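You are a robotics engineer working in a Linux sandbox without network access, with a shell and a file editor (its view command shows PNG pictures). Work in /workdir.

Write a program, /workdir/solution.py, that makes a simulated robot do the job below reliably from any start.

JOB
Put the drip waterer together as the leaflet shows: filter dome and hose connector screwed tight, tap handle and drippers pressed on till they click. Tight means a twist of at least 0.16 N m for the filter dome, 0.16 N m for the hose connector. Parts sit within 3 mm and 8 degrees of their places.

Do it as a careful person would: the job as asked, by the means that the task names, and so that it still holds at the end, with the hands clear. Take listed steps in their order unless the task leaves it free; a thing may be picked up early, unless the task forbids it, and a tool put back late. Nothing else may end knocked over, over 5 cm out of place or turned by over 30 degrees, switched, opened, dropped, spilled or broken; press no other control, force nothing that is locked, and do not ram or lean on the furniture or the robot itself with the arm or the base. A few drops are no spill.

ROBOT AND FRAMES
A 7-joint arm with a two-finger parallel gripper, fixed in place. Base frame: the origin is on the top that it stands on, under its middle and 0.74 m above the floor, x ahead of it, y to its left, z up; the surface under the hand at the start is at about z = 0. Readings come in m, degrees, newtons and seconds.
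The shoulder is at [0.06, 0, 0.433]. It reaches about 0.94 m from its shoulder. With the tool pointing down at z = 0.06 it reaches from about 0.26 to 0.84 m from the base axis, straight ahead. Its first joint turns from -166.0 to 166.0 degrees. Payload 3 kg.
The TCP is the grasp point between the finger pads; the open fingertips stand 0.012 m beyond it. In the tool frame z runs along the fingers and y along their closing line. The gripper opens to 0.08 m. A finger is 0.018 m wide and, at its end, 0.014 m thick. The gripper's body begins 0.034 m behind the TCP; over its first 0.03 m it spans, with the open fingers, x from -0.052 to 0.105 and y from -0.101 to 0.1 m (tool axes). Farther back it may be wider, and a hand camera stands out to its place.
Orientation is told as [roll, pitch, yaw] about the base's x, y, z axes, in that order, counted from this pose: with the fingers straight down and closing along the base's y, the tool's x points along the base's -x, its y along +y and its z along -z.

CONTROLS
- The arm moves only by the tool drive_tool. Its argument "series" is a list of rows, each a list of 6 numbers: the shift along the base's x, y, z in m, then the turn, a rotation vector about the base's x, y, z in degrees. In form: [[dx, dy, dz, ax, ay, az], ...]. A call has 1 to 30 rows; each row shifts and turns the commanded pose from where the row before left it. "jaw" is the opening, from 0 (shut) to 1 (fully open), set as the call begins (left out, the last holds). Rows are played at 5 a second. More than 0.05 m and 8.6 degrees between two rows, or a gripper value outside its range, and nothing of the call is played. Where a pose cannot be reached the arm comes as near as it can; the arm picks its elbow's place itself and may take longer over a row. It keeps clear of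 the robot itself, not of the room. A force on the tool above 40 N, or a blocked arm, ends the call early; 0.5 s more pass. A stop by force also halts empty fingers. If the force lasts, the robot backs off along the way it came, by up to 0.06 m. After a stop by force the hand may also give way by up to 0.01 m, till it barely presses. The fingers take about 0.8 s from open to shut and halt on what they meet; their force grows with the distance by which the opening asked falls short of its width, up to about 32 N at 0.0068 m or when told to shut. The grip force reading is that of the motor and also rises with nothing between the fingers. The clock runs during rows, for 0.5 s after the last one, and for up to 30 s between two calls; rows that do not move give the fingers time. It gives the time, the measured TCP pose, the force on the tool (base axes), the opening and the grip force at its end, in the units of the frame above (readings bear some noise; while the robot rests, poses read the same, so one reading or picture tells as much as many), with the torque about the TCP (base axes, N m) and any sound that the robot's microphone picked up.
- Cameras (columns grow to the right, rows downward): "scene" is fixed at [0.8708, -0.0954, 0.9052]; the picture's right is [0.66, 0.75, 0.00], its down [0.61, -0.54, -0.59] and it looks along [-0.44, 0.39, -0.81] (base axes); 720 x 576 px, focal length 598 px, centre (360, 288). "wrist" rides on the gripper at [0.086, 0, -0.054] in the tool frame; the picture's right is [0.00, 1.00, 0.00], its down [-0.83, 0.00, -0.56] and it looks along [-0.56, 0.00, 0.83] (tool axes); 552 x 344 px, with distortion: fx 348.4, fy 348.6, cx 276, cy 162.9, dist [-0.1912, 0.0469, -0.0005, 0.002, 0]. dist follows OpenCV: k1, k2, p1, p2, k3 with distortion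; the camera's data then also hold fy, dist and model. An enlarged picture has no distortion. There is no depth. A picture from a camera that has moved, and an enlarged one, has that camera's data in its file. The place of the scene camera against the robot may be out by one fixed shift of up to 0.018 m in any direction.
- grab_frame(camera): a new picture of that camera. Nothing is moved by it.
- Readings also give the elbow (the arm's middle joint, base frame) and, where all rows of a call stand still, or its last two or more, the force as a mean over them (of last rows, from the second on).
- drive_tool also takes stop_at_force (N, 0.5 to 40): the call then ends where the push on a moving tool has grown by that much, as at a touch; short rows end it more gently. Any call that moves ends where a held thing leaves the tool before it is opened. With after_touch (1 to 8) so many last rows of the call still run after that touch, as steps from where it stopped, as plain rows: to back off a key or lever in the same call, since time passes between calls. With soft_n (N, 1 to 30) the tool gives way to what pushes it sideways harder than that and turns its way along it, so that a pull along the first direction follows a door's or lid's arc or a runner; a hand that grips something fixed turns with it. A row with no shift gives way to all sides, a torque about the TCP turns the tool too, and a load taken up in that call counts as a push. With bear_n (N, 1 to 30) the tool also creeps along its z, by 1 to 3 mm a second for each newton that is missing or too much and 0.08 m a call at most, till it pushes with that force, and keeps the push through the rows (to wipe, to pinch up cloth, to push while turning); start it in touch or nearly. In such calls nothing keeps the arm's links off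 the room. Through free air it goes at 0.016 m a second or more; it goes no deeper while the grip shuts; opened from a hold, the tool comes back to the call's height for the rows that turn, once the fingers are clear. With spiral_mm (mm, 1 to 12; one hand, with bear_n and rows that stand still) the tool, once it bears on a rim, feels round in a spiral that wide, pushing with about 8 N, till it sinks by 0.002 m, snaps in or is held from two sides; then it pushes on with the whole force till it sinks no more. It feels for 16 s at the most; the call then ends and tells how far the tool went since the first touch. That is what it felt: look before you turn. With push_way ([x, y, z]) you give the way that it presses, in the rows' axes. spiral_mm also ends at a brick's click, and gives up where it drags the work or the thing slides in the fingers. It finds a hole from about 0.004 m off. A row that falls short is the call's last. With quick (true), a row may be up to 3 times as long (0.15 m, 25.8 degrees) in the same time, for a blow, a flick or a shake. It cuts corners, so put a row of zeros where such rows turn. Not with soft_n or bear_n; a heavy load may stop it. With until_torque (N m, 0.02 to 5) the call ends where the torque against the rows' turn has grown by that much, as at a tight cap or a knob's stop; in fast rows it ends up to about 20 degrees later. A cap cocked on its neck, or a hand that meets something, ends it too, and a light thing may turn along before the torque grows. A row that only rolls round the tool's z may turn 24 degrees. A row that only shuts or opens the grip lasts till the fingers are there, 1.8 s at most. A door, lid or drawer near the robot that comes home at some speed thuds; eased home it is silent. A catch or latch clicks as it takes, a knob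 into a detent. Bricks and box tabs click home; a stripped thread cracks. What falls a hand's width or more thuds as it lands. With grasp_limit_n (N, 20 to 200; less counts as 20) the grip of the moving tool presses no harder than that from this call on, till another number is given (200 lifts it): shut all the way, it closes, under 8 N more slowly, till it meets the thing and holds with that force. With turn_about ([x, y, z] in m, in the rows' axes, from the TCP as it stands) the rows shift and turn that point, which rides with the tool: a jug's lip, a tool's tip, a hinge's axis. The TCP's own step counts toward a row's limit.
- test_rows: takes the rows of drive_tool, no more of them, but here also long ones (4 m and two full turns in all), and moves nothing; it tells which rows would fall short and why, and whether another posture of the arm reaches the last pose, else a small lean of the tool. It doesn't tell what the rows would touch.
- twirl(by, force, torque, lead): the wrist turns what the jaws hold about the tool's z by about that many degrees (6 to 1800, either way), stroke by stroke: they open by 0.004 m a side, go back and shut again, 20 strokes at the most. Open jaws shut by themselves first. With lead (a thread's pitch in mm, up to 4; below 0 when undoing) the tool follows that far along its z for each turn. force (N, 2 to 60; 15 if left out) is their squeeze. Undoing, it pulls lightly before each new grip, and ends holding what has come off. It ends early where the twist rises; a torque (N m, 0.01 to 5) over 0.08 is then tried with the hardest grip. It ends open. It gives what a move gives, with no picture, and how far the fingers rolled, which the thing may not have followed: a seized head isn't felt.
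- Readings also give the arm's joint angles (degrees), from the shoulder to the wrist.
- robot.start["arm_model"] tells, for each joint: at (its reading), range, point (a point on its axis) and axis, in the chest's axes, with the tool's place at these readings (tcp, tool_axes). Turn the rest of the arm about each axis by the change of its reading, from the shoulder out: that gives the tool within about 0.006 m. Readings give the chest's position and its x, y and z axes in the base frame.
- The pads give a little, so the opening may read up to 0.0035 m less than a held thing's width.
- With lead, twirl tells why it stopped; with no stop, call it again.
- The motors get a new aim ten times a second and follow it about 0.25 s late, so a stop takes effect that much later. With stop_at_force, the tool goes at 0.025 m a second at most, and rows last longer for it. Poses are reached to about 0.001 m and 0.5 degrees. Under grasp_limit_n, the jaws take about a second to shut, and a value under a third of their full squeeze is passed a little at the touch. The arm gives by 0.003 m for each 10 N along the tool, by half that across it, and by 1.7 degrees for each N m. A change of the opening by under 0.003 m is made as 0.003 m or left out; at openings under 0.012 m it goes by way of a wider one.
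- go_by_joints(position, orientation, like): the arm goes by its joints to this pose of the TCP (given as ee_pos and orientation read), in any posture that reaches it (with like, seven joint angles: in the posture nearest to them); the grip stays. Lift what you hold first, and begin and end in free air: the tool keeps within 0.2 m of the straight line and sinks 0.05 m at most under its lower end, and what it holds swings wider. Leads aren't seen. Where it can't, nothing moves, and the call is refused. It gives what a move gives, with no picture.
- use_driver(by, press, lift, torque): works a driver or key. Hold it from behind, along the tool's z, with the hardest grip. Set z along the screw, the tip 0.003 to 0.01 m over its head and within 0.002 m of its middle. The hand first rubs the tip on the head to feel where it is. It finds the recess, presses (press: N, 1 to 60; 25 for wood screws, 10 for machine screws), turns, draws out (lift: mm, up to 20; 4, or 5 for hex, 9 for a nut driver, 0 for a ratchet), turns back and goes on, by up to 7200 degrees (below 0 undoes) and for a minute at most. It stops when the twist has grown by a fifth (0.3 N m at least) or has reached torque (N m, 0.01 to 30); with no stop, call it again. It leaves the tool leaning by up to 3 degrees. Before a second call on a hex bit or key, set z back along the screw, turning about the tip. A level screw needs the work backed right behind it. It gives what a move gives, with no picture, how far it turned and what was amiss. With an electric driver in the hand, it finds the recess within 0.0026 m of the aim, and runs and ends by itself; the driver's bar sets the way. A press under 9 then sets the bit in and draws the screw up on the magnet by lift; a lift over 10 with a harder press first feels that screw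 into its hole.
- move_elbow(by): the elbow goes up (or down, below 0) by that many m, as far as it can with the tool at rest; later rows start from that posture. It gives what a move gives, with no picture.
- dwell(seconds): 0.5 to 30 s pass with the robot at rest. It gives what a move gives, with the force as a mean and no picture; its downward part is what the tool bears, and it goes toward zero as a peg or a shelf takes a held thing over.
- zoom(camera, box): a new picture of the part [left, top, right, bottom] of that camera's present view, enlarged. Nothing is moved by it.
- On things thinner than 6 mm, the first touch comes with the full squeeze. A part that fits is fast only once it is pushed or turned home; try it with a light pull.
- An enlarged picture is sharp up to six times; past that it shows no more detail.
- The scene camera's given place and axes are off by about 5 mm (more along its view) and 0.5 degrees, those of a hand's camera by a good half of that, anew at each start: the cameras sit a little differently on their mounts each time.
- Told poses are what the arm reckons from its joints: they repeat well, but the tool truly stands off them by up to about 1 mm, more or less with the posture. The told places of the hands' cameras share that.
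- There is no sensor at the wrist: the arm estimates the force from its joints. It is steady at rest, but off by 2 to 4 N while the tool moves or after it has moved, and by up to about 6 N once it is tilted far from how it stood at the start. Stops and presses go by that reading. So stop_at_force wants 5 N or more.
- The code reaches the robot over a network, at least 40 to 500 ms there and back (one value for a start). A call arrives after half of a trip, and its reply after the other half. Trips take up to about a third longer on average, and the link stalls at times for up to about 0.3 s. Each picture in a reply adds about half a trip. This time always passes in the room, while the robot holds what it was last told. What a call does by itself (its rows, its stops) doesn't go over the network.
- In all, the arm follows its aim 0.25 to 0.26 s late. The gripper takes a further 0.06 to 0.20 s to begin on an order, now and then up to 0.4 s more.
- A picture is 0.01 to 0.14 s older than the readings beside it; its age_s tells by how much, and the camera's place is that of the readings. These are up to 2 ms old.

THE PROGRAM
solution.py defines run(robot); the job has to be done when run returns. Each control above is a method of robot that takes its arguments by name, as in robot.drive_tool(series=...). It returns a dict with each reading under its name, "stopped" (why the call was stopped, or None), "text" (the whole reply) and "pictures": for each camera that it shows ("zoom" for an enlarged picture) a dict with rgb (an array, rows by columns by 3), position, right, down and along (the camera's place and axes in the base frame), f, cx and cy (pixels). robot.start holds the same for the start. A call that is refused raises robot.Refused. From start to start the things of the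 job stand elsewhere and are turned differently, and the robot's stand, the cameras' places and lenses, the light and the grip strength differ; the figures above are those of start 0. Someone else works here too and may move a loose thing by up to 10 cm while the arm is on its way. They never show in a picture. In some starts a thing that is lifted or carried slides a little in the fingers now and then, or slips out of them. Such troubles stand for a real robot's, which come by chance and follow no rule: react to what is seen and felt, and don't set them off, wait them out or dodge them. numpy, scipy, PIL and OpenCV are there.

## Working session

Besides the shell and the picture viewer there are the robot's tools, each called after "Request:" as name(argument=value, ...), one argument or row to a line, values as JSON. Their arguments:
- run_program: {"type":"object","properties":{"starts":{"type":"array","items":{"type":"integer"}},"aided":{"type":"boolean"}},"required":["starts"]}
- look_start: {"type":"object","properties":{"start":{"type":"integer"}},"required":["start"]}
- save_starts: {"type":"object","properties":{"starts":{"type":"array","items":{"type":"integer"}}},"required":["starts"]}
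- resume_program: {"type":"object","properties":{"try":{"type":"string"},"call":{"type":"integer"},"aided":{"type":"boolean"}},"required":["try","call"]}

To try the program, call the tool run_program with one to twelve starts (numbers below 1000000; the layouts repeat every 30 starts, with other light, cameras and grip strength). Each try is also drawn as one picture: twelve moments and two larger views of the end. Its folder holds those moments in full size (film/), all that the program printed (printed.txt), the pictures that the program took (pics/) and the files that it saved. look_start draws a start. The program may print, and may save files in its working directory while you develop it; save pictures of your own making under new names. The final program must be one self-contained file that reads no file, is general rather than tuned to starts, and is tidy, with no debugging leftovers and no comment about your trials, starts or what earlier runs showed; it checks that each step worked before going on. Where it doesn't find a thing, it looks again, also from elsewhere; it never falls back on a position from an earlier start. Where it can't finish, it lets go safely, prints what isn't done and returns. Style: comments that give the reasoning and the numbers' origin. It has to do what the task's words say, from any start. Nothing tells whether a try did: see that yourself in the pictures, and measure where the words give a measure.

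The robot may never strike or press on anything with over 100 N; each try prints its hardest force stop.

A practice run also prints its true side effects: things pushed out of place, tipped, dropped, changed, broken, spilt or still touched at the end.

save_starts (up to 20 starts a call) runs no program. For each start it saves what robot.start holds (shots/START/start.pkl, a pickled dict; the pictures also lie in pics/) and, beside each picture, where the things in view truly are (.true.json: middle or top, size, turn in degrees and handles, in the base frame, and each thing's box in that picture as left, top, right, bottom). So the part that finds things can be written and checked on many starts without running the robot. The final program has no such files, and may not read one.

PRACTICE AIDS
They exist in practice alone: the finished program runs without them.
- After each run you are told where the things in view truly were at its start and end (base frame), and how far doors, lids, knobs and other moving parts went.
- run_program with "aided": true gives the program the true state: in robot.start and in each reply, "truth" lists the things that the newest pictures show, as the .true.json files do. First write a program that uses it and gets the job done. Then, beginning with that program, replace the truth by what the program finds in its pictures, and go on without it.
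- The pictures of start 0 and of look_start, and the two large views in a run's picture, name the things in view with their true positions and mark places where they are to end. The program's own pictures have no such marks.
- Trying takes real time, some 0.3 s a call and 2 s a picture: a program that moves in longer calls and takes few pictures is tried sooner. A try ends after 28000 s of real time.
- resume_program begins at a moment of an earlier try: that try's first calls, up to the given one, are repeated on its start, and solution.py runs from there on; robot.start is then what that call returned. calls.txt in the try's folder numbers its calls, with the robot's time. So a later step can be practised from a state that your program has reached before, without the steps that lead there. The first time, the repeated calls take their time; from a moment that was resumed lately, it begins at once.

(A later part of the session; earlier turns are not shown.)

```bash
cd /workdir && cat src/j_job.py
```

```text
# ---------------------------------------------------------------------------
# The job.
# ---------------------------------------------------------------------------

PITCH = 2.0         # of both threads; each takes about three turns
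# Each part has to be tight with 0.16 N m. The twist reads with a scatter of 0.06 N m, so two
# readings have to pass it by twice that.
TIGHT = 0.28


class Job:
    def __init__(self, robot):
        self.arm = Arm(robot)
        self.eyes = Eyes(self.arm)
        self.bench = self.planner = None
        self.hold = None        # how the part in the hand is held
        self.home = None        # the tool's pose at which that part is home

    def prepare(self):
        self.eyes.survey()
        self.bench = self.eyes.bench
        self.planner = Planner(self.arm, self.bench)

    # Taking, holding and setting down

    def carry(self, grip):
        bench = self.bench
        bench.grip, bench.held.pose = grip, self.arm.pose @ inv(grip)
        self.arm.load = place(inv(grip), bench.held.skin)

    def holding(self):
        """The pads give, so the opening may read up to 3.5 mm under the part's width."""
        return -4.5 < self.arm.opening - self.hold.width < 2.5

    def let_go(self, opening):
        if self.bench.held:
            self.carry(self.bench.grip)
        self.bench.held, self.arm.load = None, np.zeros((0, 3))
        self.arm.grip(opening)

    def check_hold(self, over_seat=False):
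        """Measures how the part sits in the fingers by now. False if it is there but can't be made out."""
        grip = self.eyes.in_hand(over_seat)
        if not self.holding():
            raise Trouble(f"the {self.bench.held.name} has slipped out")
        if grip is not None:
            self.carry(grip)
        return grip is not None

    def pick(self, part, move, pictures):
        arm, bench = self.arm, self.bench
        grip = inv(part.skewed(part.pose, move.skew)) @ move.tool
        arm.grip(move.opening)
        arm.travel(move.start, bench.obstacles())
        # Round parts roll a little, and someone may have moved things while the arm was on its way.
        arm.wait()
        expected = part.pose
        self.eyes.glance()
        picture = self.eyes.snap(part.middle(expected), 70 + part.radius)
        T, supports = bench.refine(pictures + [picture], part, expected)
        log("recheck", np.array(supports), difference(expected, T))  # DEV
        tool = part.skewed(T, move.skew) @ grip
        if supports[-1] < 0.4 or hand_clearance(tool, move.opening, bench.loose(but=part)) < 0:
            raise Trouble(f"things have moved round the {part.name}")
        part.pose = T
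        arm.slide(tool @ shift(z=-8))
        arm.feel(tool, 7)
        miss = difference(np.eye(4), inv(tool) @ arm.pose)
        log("pick error", miss)  # DEV
        if length(miss[:3]) > 4:
            raise Trouble(f"the fingers met something before the {part.name}")
        self.hold = move.hold
        arm.grip(0, grasp_limit_n=20 if move.hold.out else 200)       # the ring is soft
        if not self.holding():
            arm.grip(move.opening)
            raise Trouble(f"the {part.name} was missed")
        bench.held = part
        self.carry(grip @ step(miss * [1, 0, 1, 0, 1, 0]))            # the pads have lined it up the other ways
        arm.slide(shift(z=20) @ arm.pose)
        self.check_hold()

    def put(self, *rests):
        """Sets the held part down on a free spot of the mat, in the first of the rests that its grip allows."""
        arm, bench, part = self.arm, self.bench, self.bench.held
        for rest in rests:
            move = self.planner.put(part, bench.grip, self.hold, rest)
            if move is not None:
                break
        else:
            raise NoWay(f"there is no way to set the {part.name} down")
        arm.travel(move.start, bench.obstacles())
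        known = self.check_hold()
        self.eyes.glance()
        tool = shift(z=MAT_TOP - place(part.pose, part.points)[:, 2].min()) @ arm.pose
        if min(hand_clearance(tool, self.hold.opening, bench.loose()), clearance(place(tool, arm.load), bench.loose())) < 2:
            raise Trouble(f"the spot for the {part.name} is no longer free")
        arm.slide(shift(z=6 if known else 22) @ tool)
        arm.feel(shift(z=-1.5) @ tool)
        log("put", place(arm.pose @ inv(bench.grip), part.points)[:, 2].min(), part.tilt(arm.pose @ inv(bench.grip)))  # DEV
        self.let_go(self.hold.opening)
        part.pose = self.planner.settled(part, part.pose, rest)
        arm.wait()
        arm.slide(arm.pose @ shift(z=-STANDOFF))

    def fetch(self, part):
        """Gets the part into the hand, upright. A lying part is first stood up and then taken anew from above."""
        for _ in range(6):
            pictures = self.eyes.locate(part)
            move = self.planner.take(part, part.pose)
            if move is None:
                raise NoWay(f"the {part.name} can't be reached")
            log("take", part.name, move.hold.axis, move.rest, angle(move.tool[:3, 2], -UP), move.cost, move.skew)  # DEV
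            self.pick(part, move, pictures)
            if move.rest is None:
                return
            self.put(move.rest, *part.rests)
        raise Trouble(f"the {part.name} does not stay standing")

    # Mounting

    def height(self):
        """How far the hand is over its place for the part that is home."""
        return self.arm.pose[2, 3] - self.home[2, 3]

    def hover(self, part):
        """Brings the held part over its seat, and measures both in one picture."""
        arm, bench = self.arm, self.bench
        for _ in range(3):
            planned = bench.grip
            move = self.planner.mount(part, planned, self.hold)
            if move is None:
                raise NoWay(f"there is no way to the seat of the {part.name}")
            arm.travel(move.start, bench.obstacles())
            if not self.check_hold(over_seat=True):
                break
            slip = difference(planned, bench.grip)
            if length(slip[:3]) < 2 and length(slip[3:]) < 4:
                seat = bench.seat(part)
                spin = heading((inv(seat) @ part.pose)[:2, 0])
                self.home = seat @ turn("z", spin if part.round else 180 * round(spin / 180)) @ bench.grip
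                return
        raise Trouble(f"the {part.name} has shifted in the fingers")

    def set_on(self, part):
        """Lowers the held part onto its fitting."""
        arm = self.arm
        self.hover(part)
        save_state(self, "hover%d" % self.bench.parts.index(part))  # DEV
        arm.heard = ""
        arm.slide(shift(z=max(part.rise, part.drop) + 5) @ self.home)
        if part.over:
            arm.slide(shift(z=part.rim + 4) @ self.home, stride=2, stop_at_force=6)
        arm.feel(shift(z=part.drop) @ self.home)
        log("touch", self.height())  # DEV
        if part.joint != "laid":
            arm.bear(6)
            log("bear", self.height())  # DEV
            if self.height() > part.rim - 2.5:       # it has not gone in, but stands on the rim
                arm.bear(10, spiral_mm=4)
                log("spiral", self.height())  # DEV
                self.home[:2, 3] = arm.pose[:2, 3]
            if self.height() > part.rim - 1.5:
                raise Trouble(f"the {part.name} does not go on")
        if not self.holding():
            raise Trouble(f"the {part.name} has slipped out")
        part.mounted = True

    def release(self, part):
        self.let_go(self.hold.width + 7)
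        part.pose = self.bench.seat(part)

    def come_back(self, part):
        """Brings the empty hand to where it let the part go."""
        arm, above = self.arm, shift(z=STANDOFF) @ self.home
        if length(arm.pose[:2, 3] - above[:2, 3]) > 5 or angle(arm.pose[:3, 0], above[:3, 0]) > 5:
            move = self.planner.reach(self.home, above, self.bench.obstacles(but=part), stroke=STROKE * (part.joint == "screwed"))
            if move is None:
                raise NoWay(f"there is no way back to the {part.name}")
            arm.grip(self.hold.width + 7)
            arm.travel(move.start, self.bench.obstacles())

    def press(self, part):
        """Pushes the part home: in the fingers as far as they hold it, then with the fingertips from above."""
        arm = self.arm
        if self.bench.held:
            for force in (11, 16):          # from about 18 N on it would slide in the fingers
                if "snap" not in arm.heard:
                    arm.bear(force)
                    log("push", force, self.height(), arm.heard)  # DEV
            self.release(part)
            if "snap" in arm.heard:
                return
        else:
            self.come_back(part)
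        top, opening = part.push
        on_top = self.home.copy()
        on_top[:3, 3] = at(self.bench.seat(part), z=top) - 12 * on_top[:3, 2]
        arm.slide(shift(z=part.rim + 5) @ on_top)
        arm.slide(shift(z=part.rim + 3) @ on_top)
        arm.grip(opening)
        arm.feel(on_top)
        for force in (15, 22, 29):          # push fits take up to about 25 N
            arm.bear(force)
            left = arm.pose[2, 3] - on_top[2, 3]
            log("press", force, left, arm.heard)  # DEV
            if "snap" in arm.heard or (part.joint == "pushed" and left < 1):
                return
        if left > 1.2:
            raise Trouble(f"the {part.name} does not go home")

    def screw(self, part):
        """Screws the part on, stroke by stroke, until it resists with more than the twist asked for."""
        arm, seat = self.arm, self.bench.seat(part)
        axis, idle, turned = seat[:3, 3], [0.0], 0.0
        if self.bench.held:
            height = self.height()
        else:
            self.come_back(part)
            height = 0.0
        # After the first stroke the hand takes the part square and on its axis.
        square = seat @ turn("z", heading((inv(seat) @ self.home)[:2, 0]) - 180) @ shift(z=self.home[2, 3] - axis[2]) @ FINGERS_DOWN
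        while turned < 6 * 360:
            if not self.bench.held:
                arm.slide(shift(z=max(0.0, height - PITCH * turned / 360)) @ square, stride=6)
                # The fingers slip on the part at about 0.6 N m with these grips, which spares the thread.
                arm.grip(0, grasp_limit_n=20 if self.hold.width > 40 else 200)
                if not self.holding():
                    raise Trouble(f"the {part.name} is not on its thread")
            left = STROKE
            while left > 10:
                went = arm.swing(axis, -left, 5, bear_n=5, push_way=[0, 0, -1], until_torque=0.25)
                left, turned = left - went, turned + went
                if not arm.reply["stopped"]:
                    idle.append(arm.twist)
                    break
                if left < 24:
                    break
                # The stop may have been the reading's scatter. Only the twist at rest tells, over one flat of the part.
                twists = []
                for _ in range(8):
                    arm.swing(axis, -3, 3)
                    twists.append(arm.twist - np.median(idle))
                log("twists", turned, height - PITCH * turned / 360, np.array(twists))  # DEV
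                if sorted(twists)[-2] > TIGHT:
                    self.release(part)
                    return
                left, turned = left - 24, turned + 24
            self.release(part)
            arm.drive([[0, 0, 0, 0, 0, (STROKE - left) / 5]] * 5)
        raise Trouble(f"the {part.name} does not get tight")

    def confirm(self, part):
        """Lifts the hand off and looks whether the part sits as the job asks, within 3 mm and 8 degrees."""
        self.arm.slide(shift(z=STANDOFF + part.drop) @ frame(self.arm.pose[:3, :3], self.home[:3, 3]))
        off = self.eyes.inspect(part)
        part.mounted = off is not None
        if off is None or length(off[:3]) > 3 or length(off[3:5 if part.round else 6]) > 8:
            raise Trouble(f"the {part.name} does not sit right")

    def back_off(self):
        """Leaves whatever the hand is at, and sets down what it still holds."""
        arm, part = self.arm, self.bench.held
        if part and (part.mounted or not self.holding()):
            self.let_go(self.hold.width + 7)
            part.sure = 0.0
        arm.slide(shift(z=25) @ arm.pose, stride=3, stop_at_force=12)
        if self.bench.held:
            self.put(*part.rests)

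    def fit(self, part):
        """One step of the leaflet, tried anew where something goes wrong."""
        for attempt in range(8):
            self.planner.whim = 0.5 * attempt
            try:
                if attempt:
                    self.back_off()
                if not part.mounted:
                    self.fetch(part)
                    self.set_on(part)
                {"laid": self.release, "screwed": self.screw}.get(part.joint, self.press)(part)
                self.confirm(part)
                return
            except Trouble as trouble:
                print(f"{trouble}; trying again")
                log("TROUBLE", trouble)  # DEV
        raise Trouble(f"the {part.name} could not be fitted")


def run(robot):
    job, done = Job(robot), 0
    try:
        job.prepare()
        for part in job.bench.parts:
            job.fit(part)
            done += 1
            save_state(job, "done%d" % done)  # DEV
        print("The drip waterer is put together.")
    except Trouble as trouble:
        print(f"Stopped: {trouble}. Not fitted:", ", ".join(part.name for part in make_parts()[done:]))
        if job.bench:
            job.back_off()
```

```bash
cd /workdir && cat src/a_geo.py src/c_arm.py src/f_things.py
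```

```text
import itertools
from dataclasses import dataclass, field

import cv2
import numpy as np
from scipy.ndimage import map_coordinates
from scipy.optimize import least_squares
from scipy.spatial.transform import Rotation

# ---------------------------------------------------------------------------
# Poses: 4 x 4 matrices, or stacks of them. Millimetres and degrees throughout.
# ---------------------------------------------------------------------------

UP = np.array([0.0, 0.0, 1.0])


def identity(shape):
    T = np.zeros(shape + (4, 4))
    T[...] = np.eye(4)
    return T


def shift(x=0.0, y=0.0, z=0.0):
    T = identity(np.broadcast(x, y, z).shape)
    T[..., 0, 3], T[..., 1, 3], T[..., 2, 3] = x, y, z
    return T


def turn(axis, degrees):
    i, j = {"x": (1, 2), "y": (2, 0), "z": (0, 1)}[axis]
    a = np.radians(degrees)
    T = identity(np.shape(a))
    T[..., i, i] = T[..., j, j] = np.cos(a)
    T[..., j, i], T[..., i, j] = np.sin(a), -np.sin(a)
    return T


def frame(R, p):
    T = np.eye(4)
    T[:3, :3], T[:3, 3] = R, p
    return T


def step(v):
    """The pose given by a shift v[:3] and a rotation vector v[3:]."""
    return frame(Rotation.from_rotvec(v[3:6], degrees=True).as_matrix(), v[:3])


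def inv(T):
    return np.linalg.inv(T)


def place(T, points):
    """Points (n, 3) of the frame or frames T, told in the frame around."""
    return np.asarray(points, float) @ np.swapaxes(T[..., :3, :3], -1, -2) + T[..., None, :3, 3]


def at(T, x=0.0, y=0.0, z=0.0):
    return T[..., :3, :3] @ np.array([x, y, z], float) + T[..., :3, 3]


def difference(A, B):
    """Shift and rotation vector, in the outer axes, that lead from pose A to pose B."""
    w = Rotation.from_matrix(B[:3, :3] @ A[:3, :3].T).as_rotvec(degrees=True)
    return np.r_[B[:3, 3] - A[:3, 3], w]


def length(v):
    return np.sqrt(np.einsum("...i,...i", v, v))


def unit(v):
    return v / np.maximum(length(v), 1e-9)[..., None]


def angle(u, v):
    return np.degrees(np.arccos(np.clip(np.sum(unit(u) * unit(v), -1), -1, 1)))


def wrap(degrees, period=360.0):
    return (degrees + period / 2) % period - period / 2


def heading(v):
    return np.degrees(np.arctan2(v[..., 1], v[..., 0]))


def grid(*axes):
    """All combinations of the values, as one flat array for each axis."""
    return [a.ravel() for a in np.meshgrid(*axes, indexing="ij")]


# ---------------------------------------------------------------------------
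# Moving the arm.
# ---------------------------------------------------------------------------

class Trouble(Exception):
    """A step did not work out; whoever asked for it looks again and tries anew."""


class NoWay(Trouble):
    """No clear way was found, and the arm has not moved."""


class Arm:
    CRUISE = 75.0       # a height that clears any loose part, wherever it may have been moved to

    def __init__(self, robot):
        self.robot = robot
        self.load = np.zeros((0, 3))        # surface points of what the fingers hold, in the tool's axes
        self.random = np.random.default_rng(0)
        self.heard = ""
        self.read(robot.start)

    def read(self, reply):
        self.reply = reply
        R = Rotation.from_euler("xyz", reply["orientation"], degrees=True).as_matrix()
        self.pose = frame(R @ FINGERS_DOWN[:3, :3], 1000 * np.array(reply["ee_pos"]))
        self.joints = np.array(reply["joint angles"])
        self.opening = 1000 * reply["grip_width"]
        self.twist = reply["wrist_torque"][2]
        self.heard += "".join(line for line in reply["text"].splitlines() if line.startswith("heard"))
        return reply

    def call(self, control, **arguments):
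        try:
            reply = getattr(self.robot, control)(**arguments)
        except self.robot.Refused as refusal:
            raise Trouble(f"{control} was refused: {refusal}") from None
        trace(control, arguments, reply)  # DEV
        return self.read(reply)

    def drive(self, rows, **options):
        """drive_tool, with the rows' shifts in mm."""
        series = np.reshape(rows, (-1, 6)) * np.r_[np.full(3, 0.001), np.ones(3)]
        return self.call("drive_tool", series=series.tolist(), **options)

    def wait(self, seconds=0.5):
        return self.call("dwell", seconds=seconds)

    def grip(self, opening, **options):
        return self.drive(np.zeros(6), jaw=float(np.clip(opening / 80, 0, 1)), **options)

    def slide(self, T, stride=15.0, **options):
        """Straight to the pose T, `stride` mm a row."""
        d = difference(self.pose, T)
        n = int(np.clip(np.ceil(max(length(d[:3]) / stride, length(d[3:]) / 5)), 1, 28))
        return self.drive([d / n] * n + [np.zeros(6)], **options)

    def feel(self, T, force=5):
        """Towards T until something is touched; at 5 mm a second the stop's lag adds only a millimetre."""
        return self.slide(T, stride=1.0, stop_at_force=force)

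    def bear(self, force, **options):
        """Presses straight down with that force."""
        return self.drive(np.zeros((8, 6)), bear_n=force, push_way=[0, 0, -1], **options)

    def swing(self, axis, degrees, pace, **options):
        """Turns about the vertical through the point `axis`, `pace` degrees a row. Returns how far it got."""
        start, n = self.pose, int(np.ceil(abs(degrees) / pace))
        poses = shift(*axis) @ turn("z", np.linspace(0, degrees, n + 1)) @ shift(*-axis) @ start
        self.drive([difference(a, b) for a, b in zip(poses, poses[1:])] + [np.zeros(6)], **options)
        return abs(difference(start, self.pose)[5])

    def room(self, q, blocks):
        """How far the robot and its load stay from everything in the postures q."""
        T = tool_pose(q)
        least = np.minimum(hand_clearance(T, self.opening, blocks + STAND + TRUNK), arm_clearance(q, blocks + STAND))
        if len(self.load):
            least = np.minimum(least, clearance(place(T, self.load), blocks + STAND + TRUNK))
        return least

    def lowest(self, T):
        return place(T, np.vstack([finger_points(self.opening), PALM_POINTS[::7], self.load]))[..., 2].min(-1)

    def route(self, goal, blocks, wanted):
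        """Postures to pass on the way to `goal`, straight in joint space, as low over things as is safe."""
        start = self.joints
        ends = tool_pose(np.array([start, goal]))
        room, low = self.room(np.array([start, goal]), blocks) - 1, self.lowest(ends) - 4

        def clear(a, b):
            q = np.linspace(a, b, 2 + int(np.abs(a - b).max() / 2))
            # Near its two ends a way can't have more room than the ends have themselves.
            T = tool_pose(q)
            gone = T[:, None, :3, 3] - ends[:, :3, 3]
            need = np.minimum(wanted, (room + 0.2 * np.maximum(0, length(gone) - 60 * (room > 8))).min(1))
            height = np.minimum(self.CRUISE, (low + 0.4 * length(gone[..., :2])).min(1))
            return (self.lowest(T) >= height).all() and all(
                (self.room(q[k::4], blocks) >= need[k::4]).all() for k in range(min(4, len(q))))

        def raised(q, T):
            """Ways from q straight up, each longer than the one before."""
            ways = [[q]]
            for rise in (30, 60, 100, 150, 220):
                q = follow(q, shift(z=rise) @ T)
                if q is None or not clear(ways[-1][-1], q):
                    break
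                ways.append(ways[-1] + [q])
            return ways

        def shortened(way):
            if len(way) < 2:
                return []
            k = next(k for k in range(len(way) - 1, 0, -1) if k == 1 or clear(way[0], way[k]))
            return [way[k]] + shortened(way[k:])

        if clear(start, goal):
            return [goal]
        trees = raised(start, ends[0]), raised(goal, ends[1])
        for out, back in sorted(itertools.product(*trees), key=lambda pair: len(pair[0]) ** 3 + len(pair[1]) ** 3)[1:]:
            if clear(out[-1], back[-1]):
                return shortened(out + back[::-1])
        # Otherwise ways grow from both ends towards chance postures with the hand high, until two of them meet.
        for tries in range(500):
            aim = start + self.random.uniform() * (goal - start)
            aim[[1, 3]] += self.random.uniform() * (np.array([0, 110]) - aim[[1, 3]])
            aim = np.clip(aim + self.random.normal(0, 8 + tries / 15, 7), JOINT_LOW + 6, JOINT_HIGH - 6)
            tree = trees[tries % 2]
            way = min(tree, key=lambda way: length(way[-1] - aim))
            q = way[-1] + (aim - way[-1]) * self.random.choice([0.1, 0.3, 1.0])
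            if clear(way[-1], q):
                tree.append(way + [q])
                out, back = (min(tree, key=lambda way: length(way[-1] - q)) for tree in trees)
                if clear(out[-1], back[-1]):
                    return shortened(out + back[::-1])
        raise NoWay("no clear way to the next pose")

    def travel(self, goal, blocks, wanted=18.0):
        """To the posture `goal`, in pieces short enough that the arm keeps to the checked way."""
        for stop in self.route(goal, blocks, wanted):
            start = self.joints
            pieces = int(np.ceil(np.max(np.abs(stop - start) / [40, 30, 40, 40, 60, 50, 90]) - 0.01))
            for q in np.linspace(start, stop, pieces + 1)[1:]:
                T = tool_pose(q)
                turned = Rotation.from_matrix(T[:3, :3] @ FINGERS_DOWN[:3, :3]).as_euler("xyz", degrees=True)
                reply = self.call("go_by_joints", position=(T[:3, 3] / 1000).tolist(),
                                  orientation=turned.tolist(), like=q.tolist())
                if reply["stopped"] or length(self.pose[:3, 3] - T[:3, 3]) > 10:
                    raise Trouble(f"the arm was stopped on its way: {reply['stopped']}")

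    def choices(self, T, blocks, wanted=8.0):
        """Clear postures for the pose T with their costs: the handiest first, each well unlike those before."""
        q = postures(T)
        cost = awkwardness(q) + np.abs(q - self.joints).sum(1) / 600
        while np.isfinite(cost).any():
            k = np.argmin(cost)
            clear = arm_clearance(q[k], blocks + STAND) > wanted
            if clear:
                yield q[k], cost[k]
            cost[np.abs(q - q[k]).max(1) < (35 if clear else 15)] = np.inf


# ---------------------------------------------------------------------------
# The things of the job. Sizes were measured in close pictures of the hand's camera.
# The manifold's frame lies on the table under its middle: x runs from the inlet to the
# last outlet, and y points to the leaflet.
# ---------------------------------------------------------------------------

MAT_TOP, BODY_TOP = 8.0, 50.0
INLET_X, TAP_X, FILTER_X = -145.0, -88.0, -20.0
OUTLET_X = 46.0 + 35.0 * np.arange(4)
INLET = [lathe((10, 50), (10, 59.5), (8.6, 61)) + [INLET_X, 0, 0]]
TAP = [place(shift(TAP_X) @ turn("z", 30), lathe((10.9, 50), (10.9, 55), sides=6)),
       brick(3.2, 3.2, 55, 67) + [TAP_X, 0, 0]]
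OUTLETS = [[lathe((2.9, 50), (2.9, 57.7), (1.8, 61), sides=16) + [x, 0, 0]] for x in OUTLET_X]
BORE = [lathe((12.5, 69)) + [FILTER_X, 0, 0]]
BRASS = INLET + TAP + sum(OUTLETS, [])

MAT = box((-400, 400), (-160, 170), (-50, MAT_TOP))
TABLE = box((-2000, 2000), (-2000, 2000), (-200, 0))
BASE_PLATE = box((-180, 180), (-45, 45), (0, 18))
CORNER_STOPS = [box(sorted((160 * i, 188 * i)), sorted((26 * j, 53 * j)), (0, 18)) for i in (-1, 1) for j in (-1, 1)]
BODY = [box((-166, 166), (-17, 17), (0, BODY_TOP)), post(27.5, 0, 55, FILTER_X), post(18.5, 0, 69, FILTER_X)]
FITTINGS = [post(10, 0, 61, INLET_X), post(11, 0, 55, TAP_X), post(5, 0, 67, TAP_X)] + [post(3, 0, 61, x) for x in OUTLET_X]
RING_RAILS = [box((x - 3, x + 3), (22, 98), (0, 18)) for x in (-264, -236)]
RING_REST = box((-267, -233), (22, 98), (0, 18))
# The leaflet leans back by 30 degrees from y = 180 to the window sill; the wall is behind it.
LEAFLET = [Block(shift(0, 180) @ turn("x", -30) @ shift(0, 40, 150), np.array([210.0, 40.0, 160.0])),
           box((-210, 210), (180, 380), (0, 4))]
WALL = [box((-2000, 2000), (330, 900), (245, 300)), box((-2000, 2000), (380, 900), (0, 2000))]


UPRIGHT, UPSIDE_DOWN = (0, 0), (180, 0)


@dataclass
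class Hold:
    """A way to pinch a part: along which of its axes, how high up, and how wide it is there."""
    axis: str
    height: float
    width: float
    backs: tuple = (0, 3, 6)        # how far the TCP may stay behind that point
    final: bool = True              # whether the part can be mounted in this hold
    out: float = 0.0                # how far the pinch is from the part's axis

    @property
    def opening(self):
        """7 mm to spare on each side; inside the ring there is room for 4."""
        return self.width + (8 if self.out else 14)


@dataclass(eq=False)
class Part:
    """A loose part. Its frame lies in the middle of the face that is down once it is mounted."""
    name: str
    colour: str
    pieces: list            # convex pieces that make up its outline
    blocks: list            # its bulk, for keeping clear of it
    rests: list             # turns about its x and y that it can come to rest in
    holds: list
    seat: tuple             # x and z of its frame on the manifold, and z of the top of what it goes on
    joint: str              # "laid", "pushed", "screwed" or "clicked"
    lean: float = 5.0       # it settles when let go with this tilt: two thirds of what tips it over
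    drop: float = 0.0       # how far over its seat it has to be let go
    over: float = 0.0       # the top of anything higher that it has to pass over on its way down
    push: tuple = None      # the height of the face that fingertips can press on, and their opening for it
    tone: float = None      # its log(red / green), where another part has a like colour
    cap: list = None        # the piece that alone shows its colour from afar
    round: bool = True
    convex: bool = False    # see-through or latticed: only the hull of its colour is of use
    pose: np.ndarray = None
    sure: float = 0.0       # how well the last sighting bore that pose out, from 0 to 1
    mounted: bool = False

    def __post_init__(self):
        self.points = np.vstack(self.pieces)
        self.rim = self.seat[2] - self.seat[1]
        self.rise = max(self.seat[2], self.over) - self.seat[1]
        self.outline = [self.points] if self.convex else self.pieces
        self.height = self.points[:, 2].max()
        self.radius = length(self.points[:, :2]).max()
        self.skin = np.vstack([block.skin(9) for block in self.blocks])

    def middle(self, T=None):
        return at(self.pose if T is None else T, z=self.height / 2)

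    def resting(self, rest, yaw, x, y, level):
        """Its pose in that rest, with its middle over (x, y) and its lowest point at z = level."""
        T = turn("x", rest[0]) @ turn("y", rest[1]) @ shift(z=-self.height / 2)
        return shift(x, y, level - place(T, self.points)[:, 2].min()) @ turn("z", yaw) @ T

    def tilt(self, T=None):
        return angle((self.pose if T is None else T)[..., :3, 2], UP)

    def nudged(self, T, x):
        """The pose T shifted by x[:3] and turned by x[3:6] about the part's middle."""
        middle = self.middle(T)
        return shift(*middle) @ step(x) @ shift(*-middle) @ T

    def skewed(self, T, yaw):
        return self.nudged(T, np.r_[np.zeros(5), yaw])


def make_parts():
    """The parts in the order of the leaflet's steps 2 to 7."""
    sector = np.array([(r * np.cos(a), r * np.sin(a), z) for r in (19.5, 27) for a in (0, np.pi / 12) for z in (0, 5)])
    ring = [place(turn("z", a), sector) for a in range(0, 360, 15)]
    cartridge = [lathe((12, 0), (12, 47), (11, 48))]
    dome = [lathe((25.2, 0), (25.2, 16)), lathe((22.3, 16), (22.3, 57), (20.5, 59))]
    connector = [lathe((15.6, 0), (15.6, 17), (13, 20.5)), lathe((8.2, 20.5), (8.2, 28.5)),
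                 lathe((6.6, 28.5), (6.6, 32.5)), lathe((6.6, 32), (7.8, 33), (7.8, 39), (5.8, 43))]
    handle = [brick(8, 8, 0, 12, 0.6), brick(24, 6, 12, 28, 3)]
    dripper = [lathe((9.4, 0), (9.4, 19.5), (3.3, 22)), lathe((3.3, 22), (2.6, 27.3), sides=12),
               lathe((2.6, 27.3), (3.3, 28), (1.8, 33), sides=12)]
    parts = [
        Part("sealing ring", "red", ring, [post(27, 0, 5)], [UPRIGHT],
             [Hold("x", 2.5, 9, (10.2,), out=22.5)], (FILTER_X, 55, 69), "laid", drop=15.5, convex=True),
        Part("filter cartridge", "yellow", cartridge, [post(12, 0, 48)], [UPRIGHT, (90, 0)],
             [Hold("x", 40, 24, (0,)), Hold("x", 28, 24, final=False)], (FILTER_X, 55, 69), "pushed",
             lean=15, push=(48, 0), tone=0.16, cap=[lathe((12, 43), (12, 48))], convex=True),
        Part("filter dome", "blue", dome, [post(25.5, 0, 16), post(22.5, 16, 59)], [UPRIGHT, (94, 0)],
             [Hold("x", 40, 46, (0,))], (FILTER_X, 58.5, 69), "screwed", lean=25, over=103, convex=True),
        Part("hose connector", "yellow", connector, [post(16, 0, 20.5), post(8.2, 20.5, 43)], [UPRIGHT, (109, 0)],
             [Hold("x", 13, 31)], (INLET_X, 50.5, 61), "screwed", lean=33, tone=0.34),
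        Part("tap handle", "orange", handle, [box((-8, 8), (-8, 8), (0, 12)), box((-24, 24), (-6, 6), (12, 28))],
             [UPRIGHT, (97, 0), UPSIDE_DOWN, (0, 37)], [Hold("x", 20, 48, final=False), Hold("y", 21, 12, (6,))],
             (TAP_X, 56, 67), "clicked", lean=15, push=(28, 0), round=False),
    ]
    for colour, x in zip(("red", "black", "green", "white"), OUTLET_X):
        parts.append(Part(f"{colour} dripper", colour, dripper, [post(9.5, 0, 21), post(3.3, 21, 33)],
                          [UPRIGHT, (89, 0)], [Hold("x", 12, 18.8), Hold("z", 16.5, 33, final=False)],
                          (x, 50.5, 61), "clicked", lean=25, push=(21.5, 9)))
    return parts


def corners(blocks):
    return [block.skin(15 if block.round else 1e4) for block in blocks]


def find_manifold(picture):
    """The manifold's pose to some millimetres, from its dark green plate and its two big brass fittings."""
    cell = 5.0
    x, y = np.meshgrid(*[np.arange(-900, 900, cell)] * 2)

    def from_above(colour, z):
        points = np.stack([x, y, np.full_like(x, z)], -1)
        pixels = picture.pixels(points)
        shown = picture.inside(pixels) & (place(inv(picture.pose), points)[..., 2] > 50)
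        return picture.sample(picture.colour(colour), pixels) * shown

    plate, brass = from_above("plate", 18), from_above("yellow", 57)
    brass = ramp(cv2.blur(brass, (3, 3)) - cv2.blur(brass, (11, 11)), 0, 0.4)
    brass = cv2.GaussianBlur(cv2.dilate(brass, np.ones((2, 2))), (0, 0), 0.8)
    u, v = np.meshgrid(*[cell * np.arange(-44, 45)] * 2)
    best = (0.0, None)
    for yaw in np.arange(0, 360, 1.5):
        c, s = np.cos(np.radians(yaw)), np.sin(np.radians(yaw))
        # The body hides the plate's middle, so only the rim counts, against what lies round it.
        outside = np.maximum(np.abs(c * u + s * v) - 180, np.abs(c * v - s * u) - 45)
        rim, around = (outside > -15) & (outside <= 0), (outside > 0) & (outside < 25)
        match = cv2.filter2D(plate, -1, np.float32(rim / rim.sum() - 2 * around / around.sum()))
        for along in (INLET_X, TAP_X):
            move = np.float32([[1, 0, -along * c / cell], [0, 1, -along * s / cell]])
            match = match * (0.6 + 0.4 * cv2.warpAffine(brass, move, brass.shape))
        match *= (y * c - x * s > 100) & (np.hypot(x, y) < 800)       # in reach, and facing the robot
        k = np.unravel_index(np.argmax(match), match.shape)
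        if match[k] > best[0]:
            best = (match[k], shift(x[k], y[k]) @ turn("z", yaw))
    log("manifold score", float(best[0]) * 100)  # DEV
    return best[1] if best[0] > 0.18 else None


def blobs(picture, part, hidden):
    """Filled masks of the patches that have the part's colour."""
    mask = np.uint8((picture.colour(part.colour) > 0.5) & (hidden == 0))
    gap = int(np.clip(picture.f / 170, 1, 9)) if part.convex else 1
    closed = cv2.morphologyEx(mask, cv2.MORPH_CLOSE, cv2.getStructuringElement(cv2.MORPH_ELLIPSE, (2 * gap + 1,) * 2))
    if part.colour in ("black", "white", "blue"):       # drops shadow lines, edges of the mat and grain
        closed = cv2.morphologyEx(closed, cv2.MORPH_OPEN, np.ones((3, 3), np.uint8))
    outlines = cv2.findContours(closed, cv2.RETR_EXTERNAL, cv2.CHAIN_APPROX_SIMPLE)[0]
    for outline in sorted(outlines, key=cv2.contourArea, reverse=True)[:25]:
        if cv2.contourArea(outline) > 25:
            blob = np.zeros_like(mask)
            cv2.fillPoly(blob, [cv2.convexHull(outline) if part.convex else outline], 1)
            yield blob


def centroid(mask):
    m = cv2.moments(mask, True)
    return np.array([m["m10"], m["m01"]]) / max(m["m00"], 1), m["m00"]


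def guesses(picture, part, blob, level):
    """Resting poses that explain the blob, as (overlap, pose). level(point) is the ground's z."""
    middle, area = centroid(blob)
    spot = picture.on_level(middle, MAT_TOP + 12)
    typical = picture.scale(spot) ** 2 * part.radius * (2 * part.height if part.height > 10 else 3 * part.radius)
    if not 0.2 < area / typical < 2.0:
        return []
    doubt = 0.0
    if part.tone is not None:
        tone = np.median(picture.tones[0][(blob > 0) & (picture.colour(part.colour) > 0.5)])
        doubt = 2.5 * max(0.0, abs(tone - part.tone) - 0.07)
    ground, found = level(spot), []
    for rest, outline in [(rest, part.outline) for rest in part.rests] + [(UPRIGHT, part.cap)] * bool(part.cap):
        plain = rest in (UPRIGHT, UPSIDE_DOWN)
        for yaw in [0] if plain and part.round else range(0, 180 if plain else 360, 15):
            T = part.resting(rest, yaw, 0, 0, ground)
            z = place(T, np.vstack(outline))[:, 2].mean()
            T = shift(*picture.on_level(middle, z)[:2]) @ T
            mask = picture.paint(outline, inv(picture.pose) @ T)
            off = middle - centroid(mask)[0]
            mask = np.roll(mask, np.rint(off[::-1]).astype(int), (0, 1))
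            T = shift(*(picture.on_level(middle + off, z) - picture.on_level(middle, z))) @ T
            both = np.count_nonzero(mask & blob)
            # The cartridge and the dome are set out standing; many a lying pose has much the same outline.
            unlikely = 0.1 * (part.convex and not plain)
            found.append((both / (np.count_nonzero(mask) + area - both) - doubt - unlikely, T))
    return found
```

```bash
cd /workdir && cat src/g_bench.py src/h_eyes.py
```

```text
# ---------------------------------------------------------------------------
# What is known of the bench, and finding the parts in a picture of it.
# ---------------------------------------------------------------------------

class Bench:
    def __init__(self, manifold):
        self.manifold = manifold
        self.parts = make_parts()
        self.held = self.grip = None      # the part in the hand, and the tool's pose in that part's frame

    def ground(self, point):
        """The height of what lies under the point: the rails, the manifold's plate, the mat or the table."""
        local = np.r_[at(inv(self.manifold), *point)[:2], 4.0]
        for block in (RING_REST, BASE_PLATE, MAT):
            if block.distance(local) < 0:
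                return block.pose[2, 3] + block.half[2]
        return 0.0

    def obstacles(self, but=None, margin=0.0):
        """Everything but the part `but` and what the hand holds; loose parts count as `margin` bigger."""
        fixed = [TABLE, MAT, BASE_PLATE] + CORNER_STOPS + BODY + FITTINGS + RING_RAILS + LEAFLET + WALL
        blocks = [block.moved(self.manifold) for block in fixed]
        for part in self.parts:
            if part not in (but, self.held) and part.pose is not None:
                blocks += [block.moved(part.pose, 0.0 if part.mounted else margin) for block in part.blocks]
        return blocks

    def loose(self, but=None):
        return [block.moved(part.pose) for part in self.parts for block in part.blocks
                if part.sure and not part.mounted and part not in (but, self.held)]

    def seat(self, part):
        return self.manifold @ shift(part.seat[0], 0, part.seat[1])

    def fingers(self, picture):
        """Where the fingers cover the picture."""
        pieces = [(piece + [0, picture.opening / 2, 0]) * [1, side, 1] for piece in corners(FINGER) for side in (1, -1)]
        return grown(picture.paint(pieces, inv(picture.pose) @ picture.tool), picture.f / 90)

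    def clutter(self, picture, part=None):
        """Where the picture shows things that must not be taken for the part."""
        view = inv(picture.pose)
        mask = picture.paint(corners(BODY + FITTINGS + LEAFLET), view @ self.manifold)
        mask |= picture.paint(corners(STAND + TRUNK), view)
        for other in self.parts:
            if other is not part and (other.mounted or other is self.held):
                mask |= picture.paint([other.points], view @ other.pose)
        return grown(mask, picture.f / 120) | self.fingers(picture)

    def mat_colour(self, picture):
        """The mat's colour in the picture, or None where little of it shows."""
        u, v = grid(np.arange(4, picture.size[1], 8), np.arange(4, picture.size[0], 8))
        x, y = place(inv(self.manifold), picture.on_level(np.c_[u, v], MAT_TOP)).T[:2]
        bare = (np.abs(x) < 390) & (np.abs(y - 5) < 155) & ((np.abs(x) > 195) | (np.abs(y) > 60))
        bare &= self.clutter(picture)[v, u] == 0
        return np.median(picture.raw[v[bare], u[bare]], 0) if bare.mean() > 0.15 else None

    def spot(self, picture, part):
        """Poses that the part may have in the picture, as (overlap, pose), the best first."""
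        found, hidden = [], self.clutter(picture, part)
        fringe = grown(np.pad(hidden[1:-1, 1:-1], 1, constant_values=1), 2)
        for blob in blobs(picture, part, hidden):
            x, y, _ = at(inv(self.manifold), *picture.on_level(centroid(blob)[0], MAT_TOP + 12))
            if abs(x) < 600 and -450 < y < 380:
                cut = 0.15 * (blob & fringe).any()        # it may be the tip of something bigger
                found += [(overlap - cut, T) for overlap, T in guesses(picture, part, blob, self.ground)]
        for rival in self.parts:        # two parts of one colour can't both be the same patch
            if rival.colour == part.colour and rival not in (part, self.held) and rival.sure:
                found = [(overlap, T) for overlap, T in found
                         if overlap > rival.sure or length(part.middle(T) - rival.middle()) > 22]
        return sorted(found, key=lambda guess: -guess[0])

    def shows(self, picture, part, T):
        """The share of the part's image at pose T that has its colour; None if that place is out of sight."""
        mask = picture.paint(part.pieces, inv(picture.pose) @ T) > 0
        open_view = mask & (self.clutter(picture, part) == 0)
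        if not picture.inside(picture.pixels(place(T, part.skin))).all() or open_view.sum() <= 0.7 * mask.sum():
            return None
        return float(np.mean(picture.colour(part.colour)[open_view] > 0.5))

    def notice(self, picture):
        """Brings the loose parts' places up to date from a wide picture, as someone may have moved them."""
        for part in self.parts:
            if part.mounted or part is self.held:
                continue
            share = self.shows(picture, part, part.pose) if part.sure else None
            if share is not None and share < 0.1:
                log("   gone:", part.name)  # DEV
                part.sure = 0.0
            for overlap, T in self.spot(picture, part)[:1]:
                # A second patch of the colour has to look very right to count against a known place.
                elsewhere = part.sure and share is None and length(part.middle(T) - part.middle()) > 25
                if overlap > max(0.45, min(part.sure, 0.78) if elsewhere else part.sure):
                    if part.pose is not None and length(part.middle(T) - part.middle()) > 25: log("   moved:", part.name, part.middle(), part.middle(T), overlap)  # DEV
                    part.pose, part.sure = T, overlap

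    def refine(self, pictures, part, T, reach=3.0):
        """The pose near T that suits the part's outline in the pictures, and its support in each."""
        # Near the mat's edge a part may lie half on the table, 8 mm lower, and so at any slope.
        ways = 1.2 * max(part.radius, part.height / 2) * np.vstack([np.eye(3)[:2], -np.eye(3)[:2]])
        spread = [3, 3, 0.7, 2, 2, 10]
        if len({self.ground(part.middle(T) + way) for way in ways}) > 1:
            spread, reach = [4, 4, 4, 7, 7, 10], 1.7 * reach
        # The tool stands off its told pose a little differently at each picture.
        sights = [Sight(picture, part.outline, part.colour,
                        lambda x, k=k, back=inv(picture.pose): back @ shift(*np.r_[x[6:], 0, 0, 0][3 * k:3 * k + 3]) @ part.nudged(T, x),
                        self.clutter(picture, part)) for k, picture in enumerate(pictures)]
        x, _ = fit(sights, spread + [0.5] * (3 * len(pictures) - 3), reach)
        show(f"refine {part.name}", sights, x)  # DEV
        return part.nudged(T, x), [sight.support * min(1.0, sight.count / 25) for sight in sights]

    def measure(self, pictures, part):
        """The part's pose from close pictures, or None. Rival guesses are told apart by their edges."""
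        tried, best = [], (0.0, None)
        for overlap, T in sorted(sum((self.spot(picture, part) for picture in pictures), []), key=lambda guess: -guess[0]):
            if overlap < 0.4 or len(tried) == 5:
                break
            if all(length(d[:3]) > 6 or length(d[3:]) > 40 for d in (difference(T, other) for other in tried)):
                tried.append(T)
                T, supports = self.refine(pictures, part, T)
                log("   guess", part.name, overlap, np.array(supports), part.middle(T), part.tilt(T))  # DEV
                if min(supports) > 0.5 and overlap / 2 + np.mean(supports) > best[0]:
                    best = (overlap / 2 + np.mean(supports), T)
        return best[1]


# ---------------------------------------------------------------------------
# Looking with the hand's camera.
# ---------------------------------------------------------------------------

# Spots on the manifold's frame to look at from high up: first the mat, then what lies round it.
SURVEY = [(0, -60), (-270, -60), (270, -60), (-270, 70), (270, 70), (0, 70)]
OUTSKIRTS = [(0, -260), (-280, -260), (280, -260), (-480, 0), (480, 0), (-380, 230), (380, 230)]


class Eyes:
    def __init__(self, arm):
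        self.arm = arm
        self.lens = Picture(arm.robot.start["pictures"]["wrist"])
        self.mount = inv(arm.pose) @ self.lens.told
        self.correction = np.eye(4)
        self.mat = None
        self.bench = None

    def snap(self, point=None, field=None):
        """A picture: the whole view, or the part of it that is `field` mm wide at the point."""
        size = np.array(self.lens.size[::-1])
        middle, half = size / 2, size / 2
        if point is not None:
            seen = at(inv(self.arm.pose @ self.mount), *point)
            half = half * np.clip(self.lens.f * field / max(seen[2], 1) / size[0], 1 / 6, 1)
            middle = np.clip(self.lens.lens(seen), half, size - half)
        raw = self.arm.robot.zoom(camera="wrist", box=[int(v) for v in np.r_[middle - half, middle + half]])
        picture = Picture(raw["pictures"]["zoom"], self.correction, self.mat, self.arm.opening, self.arm.pose)
        if self.bench and self.bench.held:
            self.bench.held.pose = self.arm.pose @ inv(self.bench.grip)
        mat = self.bench.mat_colour(picture) if self.bench else None
        if mat is not None:
            self.mat = mat
            picture.balance(mat)
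        return picture

    def glance(self):
        picture = self.snap()
        self.bench.notice(picture)
        return picture

    def face(self, point, distance, azimuths, elevations, rolls=(0,), unlike=None, margin=20.0):
        """Brings the camera to look at the point, from the handiest of these directions. False if none will do."""
        arm, blocks = self.arm, self.bench.obstacles()
        azimuth, elevation, roll = grid(azimuths, elevations, rolls)
        camera = shift(*point) @ turn("z", azimuth) @ turn("y", -90 - elevation) @ turn("z", roll - 90) @ shift(z=-distance)
        T = camera @ inv(self.mount)
        tilt = angle(T[:, :3, 2], -UP)
        ok = tilt < 62
        if unlike is not None:
            ok &= angle(camera[:, :3, 2], unlike) > 28
        tall = [block for block in blocks + STAND + TRUNK if block.distance(point) > 22]
        ok &= clearance(np.linspace(at(camera), point, 24).swapaxes(0, 1), tall) > 10
        ok[ok] = hand_clearance(T[ok], 80, blocks + STAND + TRUNK) > margin
        options = []
        for k in np.flatnonzero(ok):
            for q, cost in itertools.islice(arm.choices(T[k], blocks, margin), 1):
                options.append((cost + tilt[k] / 40, k, q))
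        for _, _, q in sorted(options)[:3]:
            try:
                arm.travel(q, blocks, margin)
            except NoWay:
                continue
            arm.grip(80)        # takes the fingers out of the view and lets the arm come to rest
            return True
        return False

    def overlook(self, x, y, margin=20.0):
        """A wide view down on that spot of the manifold's frame. False if the camera can't get there."""
        point, yaw = at(self.bench.manifold, x, y, MAT_TOP), heading(self.bench.manifold[:2, 0])
        return (self.face(point, 380, yaw + np.array([-120, -90, -60]), [90, 78, 66], [0, 180, 20, -20], margin=margin)
                or self.face(point, 380, np.arange(0, 360, 30), [75, 60, 45], [0, 180], margin=margin))

    def sweep(self):
        """Pictures in which the manifold may show: the first ones, then from a ring high round the shoulder."""
        arm = self.arm
        yield Picture(arm.robot.start["pictures"]["scene"])
        yield self.snap()
        bearing = heading(arm.pose[:2, 3])
        for swing in (0, -45, -90, 45, 90):
            T = turn("z", bearing + swing) @ shift(380, 0, 430) @ turn("y", -35) @ FINGERS_DOWN
            q, _ = next(arm.choices(T, [TABLE]), (None, None))
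            if q is not None and abs(wrap(bearing + swing)) < 110:
                arm.travel(q, [TABLE.moved(shift(z=min(280, arm.pose[2, 3] - 40)))])
                arm.wait()
                yield self.snap()
                yield Picture(arm.robot.grab_frame(camera="scene")["pictures"]["scene"])

    def survey(self):
        """Finds the manifold and the parts, and learns how the camera really sits on the hand."""
        for picture in self.sweep():
            rough = find_manifold(picture)
            if rough is not None:
                self.bench = Bench(rough)
                # The scene camera may misplace things by 35 mm, so the first way keeps that much farther off.
                better = find_manifold(self.snap()) if self.overlook(*SURVEY[0], margin=50.0) else None
                if better is not None:
                    self.bench.manifold = better
                    break
        else:
            raise Trouble("the manifold was not found")
        self.glance()
        for spot in SURVEY[1:] + OUTSKIRTS:
            if (spot in SURVEY or not all(part.sure for part in self.bench.parts)) and self.overlook(*spot):
                self.glance()
        for _ in range(3):
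            if self.calibrate():
                return
        raise Trouble("the manifold could not be measured")

    def fittings(self, picture, view):
        """Sights of the manifold's bare brass fittings and of the filter's bore."""
        hidden = self.bench.fingers(picture)
        for part in self.bench.parts:
            if part.pose is not None:
                hidden |= grown(picture.paint([part.points], inv(picture.pose) @ part.pose), picture.f / 100)
        return [Sight(picture, BRASS, "yellow", view, hidden), Sight(picture, BORE, "dark", view, hidden)]

    def calibrate(self):
        """Fits the camera's seat on the hand and the manifold's pose together, to views from all round."""
        manifold, pictures = self.bench.manifold, []
        for x, azimuth in ((-105, -90), (-105, -160), (-10, -120), (-10, -20), (95, -30), (95, -150)):
            point, azimuth = at(manifold, x, 0, 55), heading(manifold[:2, 0]) + azimuth
            if any(self.face(point, 170, azimuth + np.array([-wide, 0, wide]), [56, 70]) for wide in (20, 45)):
                self.glance()
                pictures.append(self.snap(point, 170))
        sights = []
        for k, picture in enumerate(pictures):
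            sights += self.fittings(picture, lambda x, k=k, told=picture.told: inv(told @ step(x[:6]))
                                    @ shift(*x[10 + 3 * k:13 + 3 * k]) @ manifold @ shift(*x[6:9]) @ turn("z", x[9]))
        if len(pictures) < 4:
            return False
        # Spreads: the camera's seat as the robot's description tells, the manifold as found, the arm's 1 mm.
        spread = [3, 3, 3, 0.35, 0.35, 0.35, 6, 6, 0.4, 2] + [0.4] * (3 * len(pictures))
        x, _ = fit(sights, spread, 12)
        x, _ = fit(sights, spread, 4, x)
        log("calibration", x[:6], x[6:10], np.abs(x[10:]).max(), np.array([s.support for s in sights]))  # DEV
        self.correction = step(x[:6])
        self.bench.manifold = manifold @ shift(*x[6:9]) @ turn("z", x[9])
        return np.median([sight.support for sight in sights[::2]]) > 0.55

    def search(self, part):
        """Wide views, nearest to where the part was last seen first, until it shows."""
        last = np.zeros(3) if part.pose is None else at(inv(self.bench.manifold), *part.middle())
        spots = sorted(SURVEY + OUTSKIRTS, key=lambda spot: length(spot - last[:2]))
        for spot in [last[:2]] + spots:
            if self.overlook(*spot):
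                self.glance()
                if part.sure:
                    return
        raise Trouble(f"the {part.name} is nowhere to be seen")

    def locate(self, part):
        """Measures the loose part's pose from two sides, and returns the pictures."""
        for _ in range(4):
            if not part.sure:
                self.search(part)
            pictures = []
            while part.sure and len(pictures) < 2:
                point, unlike = part.middle(), pictures[0].pose[:3, 2] if pictures else None
                if not any(self.face(point, distance, np.arange(0, 360, 30), elevations, rolls, unlike) for distance, elevations, rolls
                           in ((190, [56, 70], [0]), (220, [35, 45, 60, 80], [0, 45, -45]), (300, [30, 45, 60, 80], [0, 90, -90, 180]))):
                    break
                self.glance()
                if length(part.middle() - point) > 25:
                    pictures = []
                else:
                    pictures.append(self.snap(part.middle(), 150))
            T = self.bench.measure(pictures, part) if pictures and part.sure else None
            if T is not None:
                part.pose, part.sure = T, 1.0
                log("located", part.name, part.middle(), "tilt", part.tilt(), "heading", heading(T[:3, 2]))  # DEV
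                return pictures
            part.sure = 0.0
        raise Trouble(f"the {part.name} could not be measured")

    def in_hand(self, over_seat):
        """The grip as a picture shows it, or None. Over the seat, the same picture corrects the manifold's place."""
        arm, bench, part, grip = self.arm, self.bench, self.bench.held, self.bench.grip
        arm.wait()
        T = arm.pose @ inv(grip)
        picture = self.snap(at(T) if over_seat else part.middle(T), 135)
        back = inv(picture.pose) @ arm.pose
        # Between flat pads a part can slide along them and swing about the closing line, and little else.
        spread = [1.5, 0.6, 3, 1, 5, 1] if not part.holds[0].out else [1.5, 1, 2, 4, 4, 4]
        sag = np.r_[-arm.pose[2, :3] * [1, 0, 1], 0, 0, 0]
        best = (0.4, None)
        for slid, swung in itertools.product((0, 5, 10), (0, -15, 15)):
            held = step(slid * sag) @ turn("y", swung) @ inv(grip)
            sight = Sight(picture, part.outline, part.colour, lambda x: back @ step(x) @ held, bench.fingers(picture))
            x, _ = fit([sight], spread, 3.5)
            support = sight.support * min(1.0, sight.count / 25)
            if support > best[0] + 0.05:
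                best = (support, step(x) @ held)
                show(f"held {part.name}", [sight], x)  # DEV
            if best[0] > (0.8 if slid or swung else 0.55):
                break
        if best[1] is None:
            keep("lost", picture)  # DEV
            return None
        log("in hand", part.name, best[0], difference(inv(grip), best[1]))  # DEV
        part.pose = arm.pose @ best[1]
        if over_seat:
            manifold = bench.manifold
            sights = self.fittings(picture, lambda x: inv(picture.pose) @ manifold @ shift(*x))
            x, spread = fit(sights, [1, 1, 0.2], 3)
            show("seat", sights, x)  # DEV
            log("seat", x, spread, sights[0].support, sights[0].count)  # DEV
            if sights[0].support > 0.5:
                bench.manifold = manifold @ shift(x[0], x[1])
        return inv(best[1])

    def inspect(self, part):
        """The part's shift and turn from its seat, in the manifold's axes; None if it isn't on it."""
        bench, seat = self.bench, self.bench.seat(part)
        self.arm.wait()
        for azimuth in (None, -60, -120):
            if azimuth is not None and not self.face(part.middle(seat), 190, heading(seat[:2, 0]) + azimuth + np.array([-20, 0, 20]), [50, 65]):
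                continue
            picture = self.snap(part.middle(seat), 135)
            view = inv(picture.pose)
            hidden = bench.fingers(picture)
            if part.joint == "laid":
                hidden |= picture.paint([lathe((19, 55), (19, 70))], view @ bench.manifold @ shift(FILTER_X))
            for other in bench.parts:
                if other.mounted and other.seat[0] != part.seat[0]:
                    hidden |= picture.paint(other.pieces, view @ other.pose)
            for height in (0, 5, 10):
                sight = Sight(picture, part.outline, part.colour, lambda x: view @ seat @ step(x), hidden)
                x, _ = fit([sight], [0.7, 0.7, 6, 2, 2, 4], 3.5, np.r_[0.0, 0, height, 0, 0, 0])
                show(f"seated {part.name}", [sight], x)  # DEV
                log("seated?", part.name, x, sight.support, sight.count)  # DEV
                if sight.support > 0.55 and sight.count > 25:
                    return x
        return None
```

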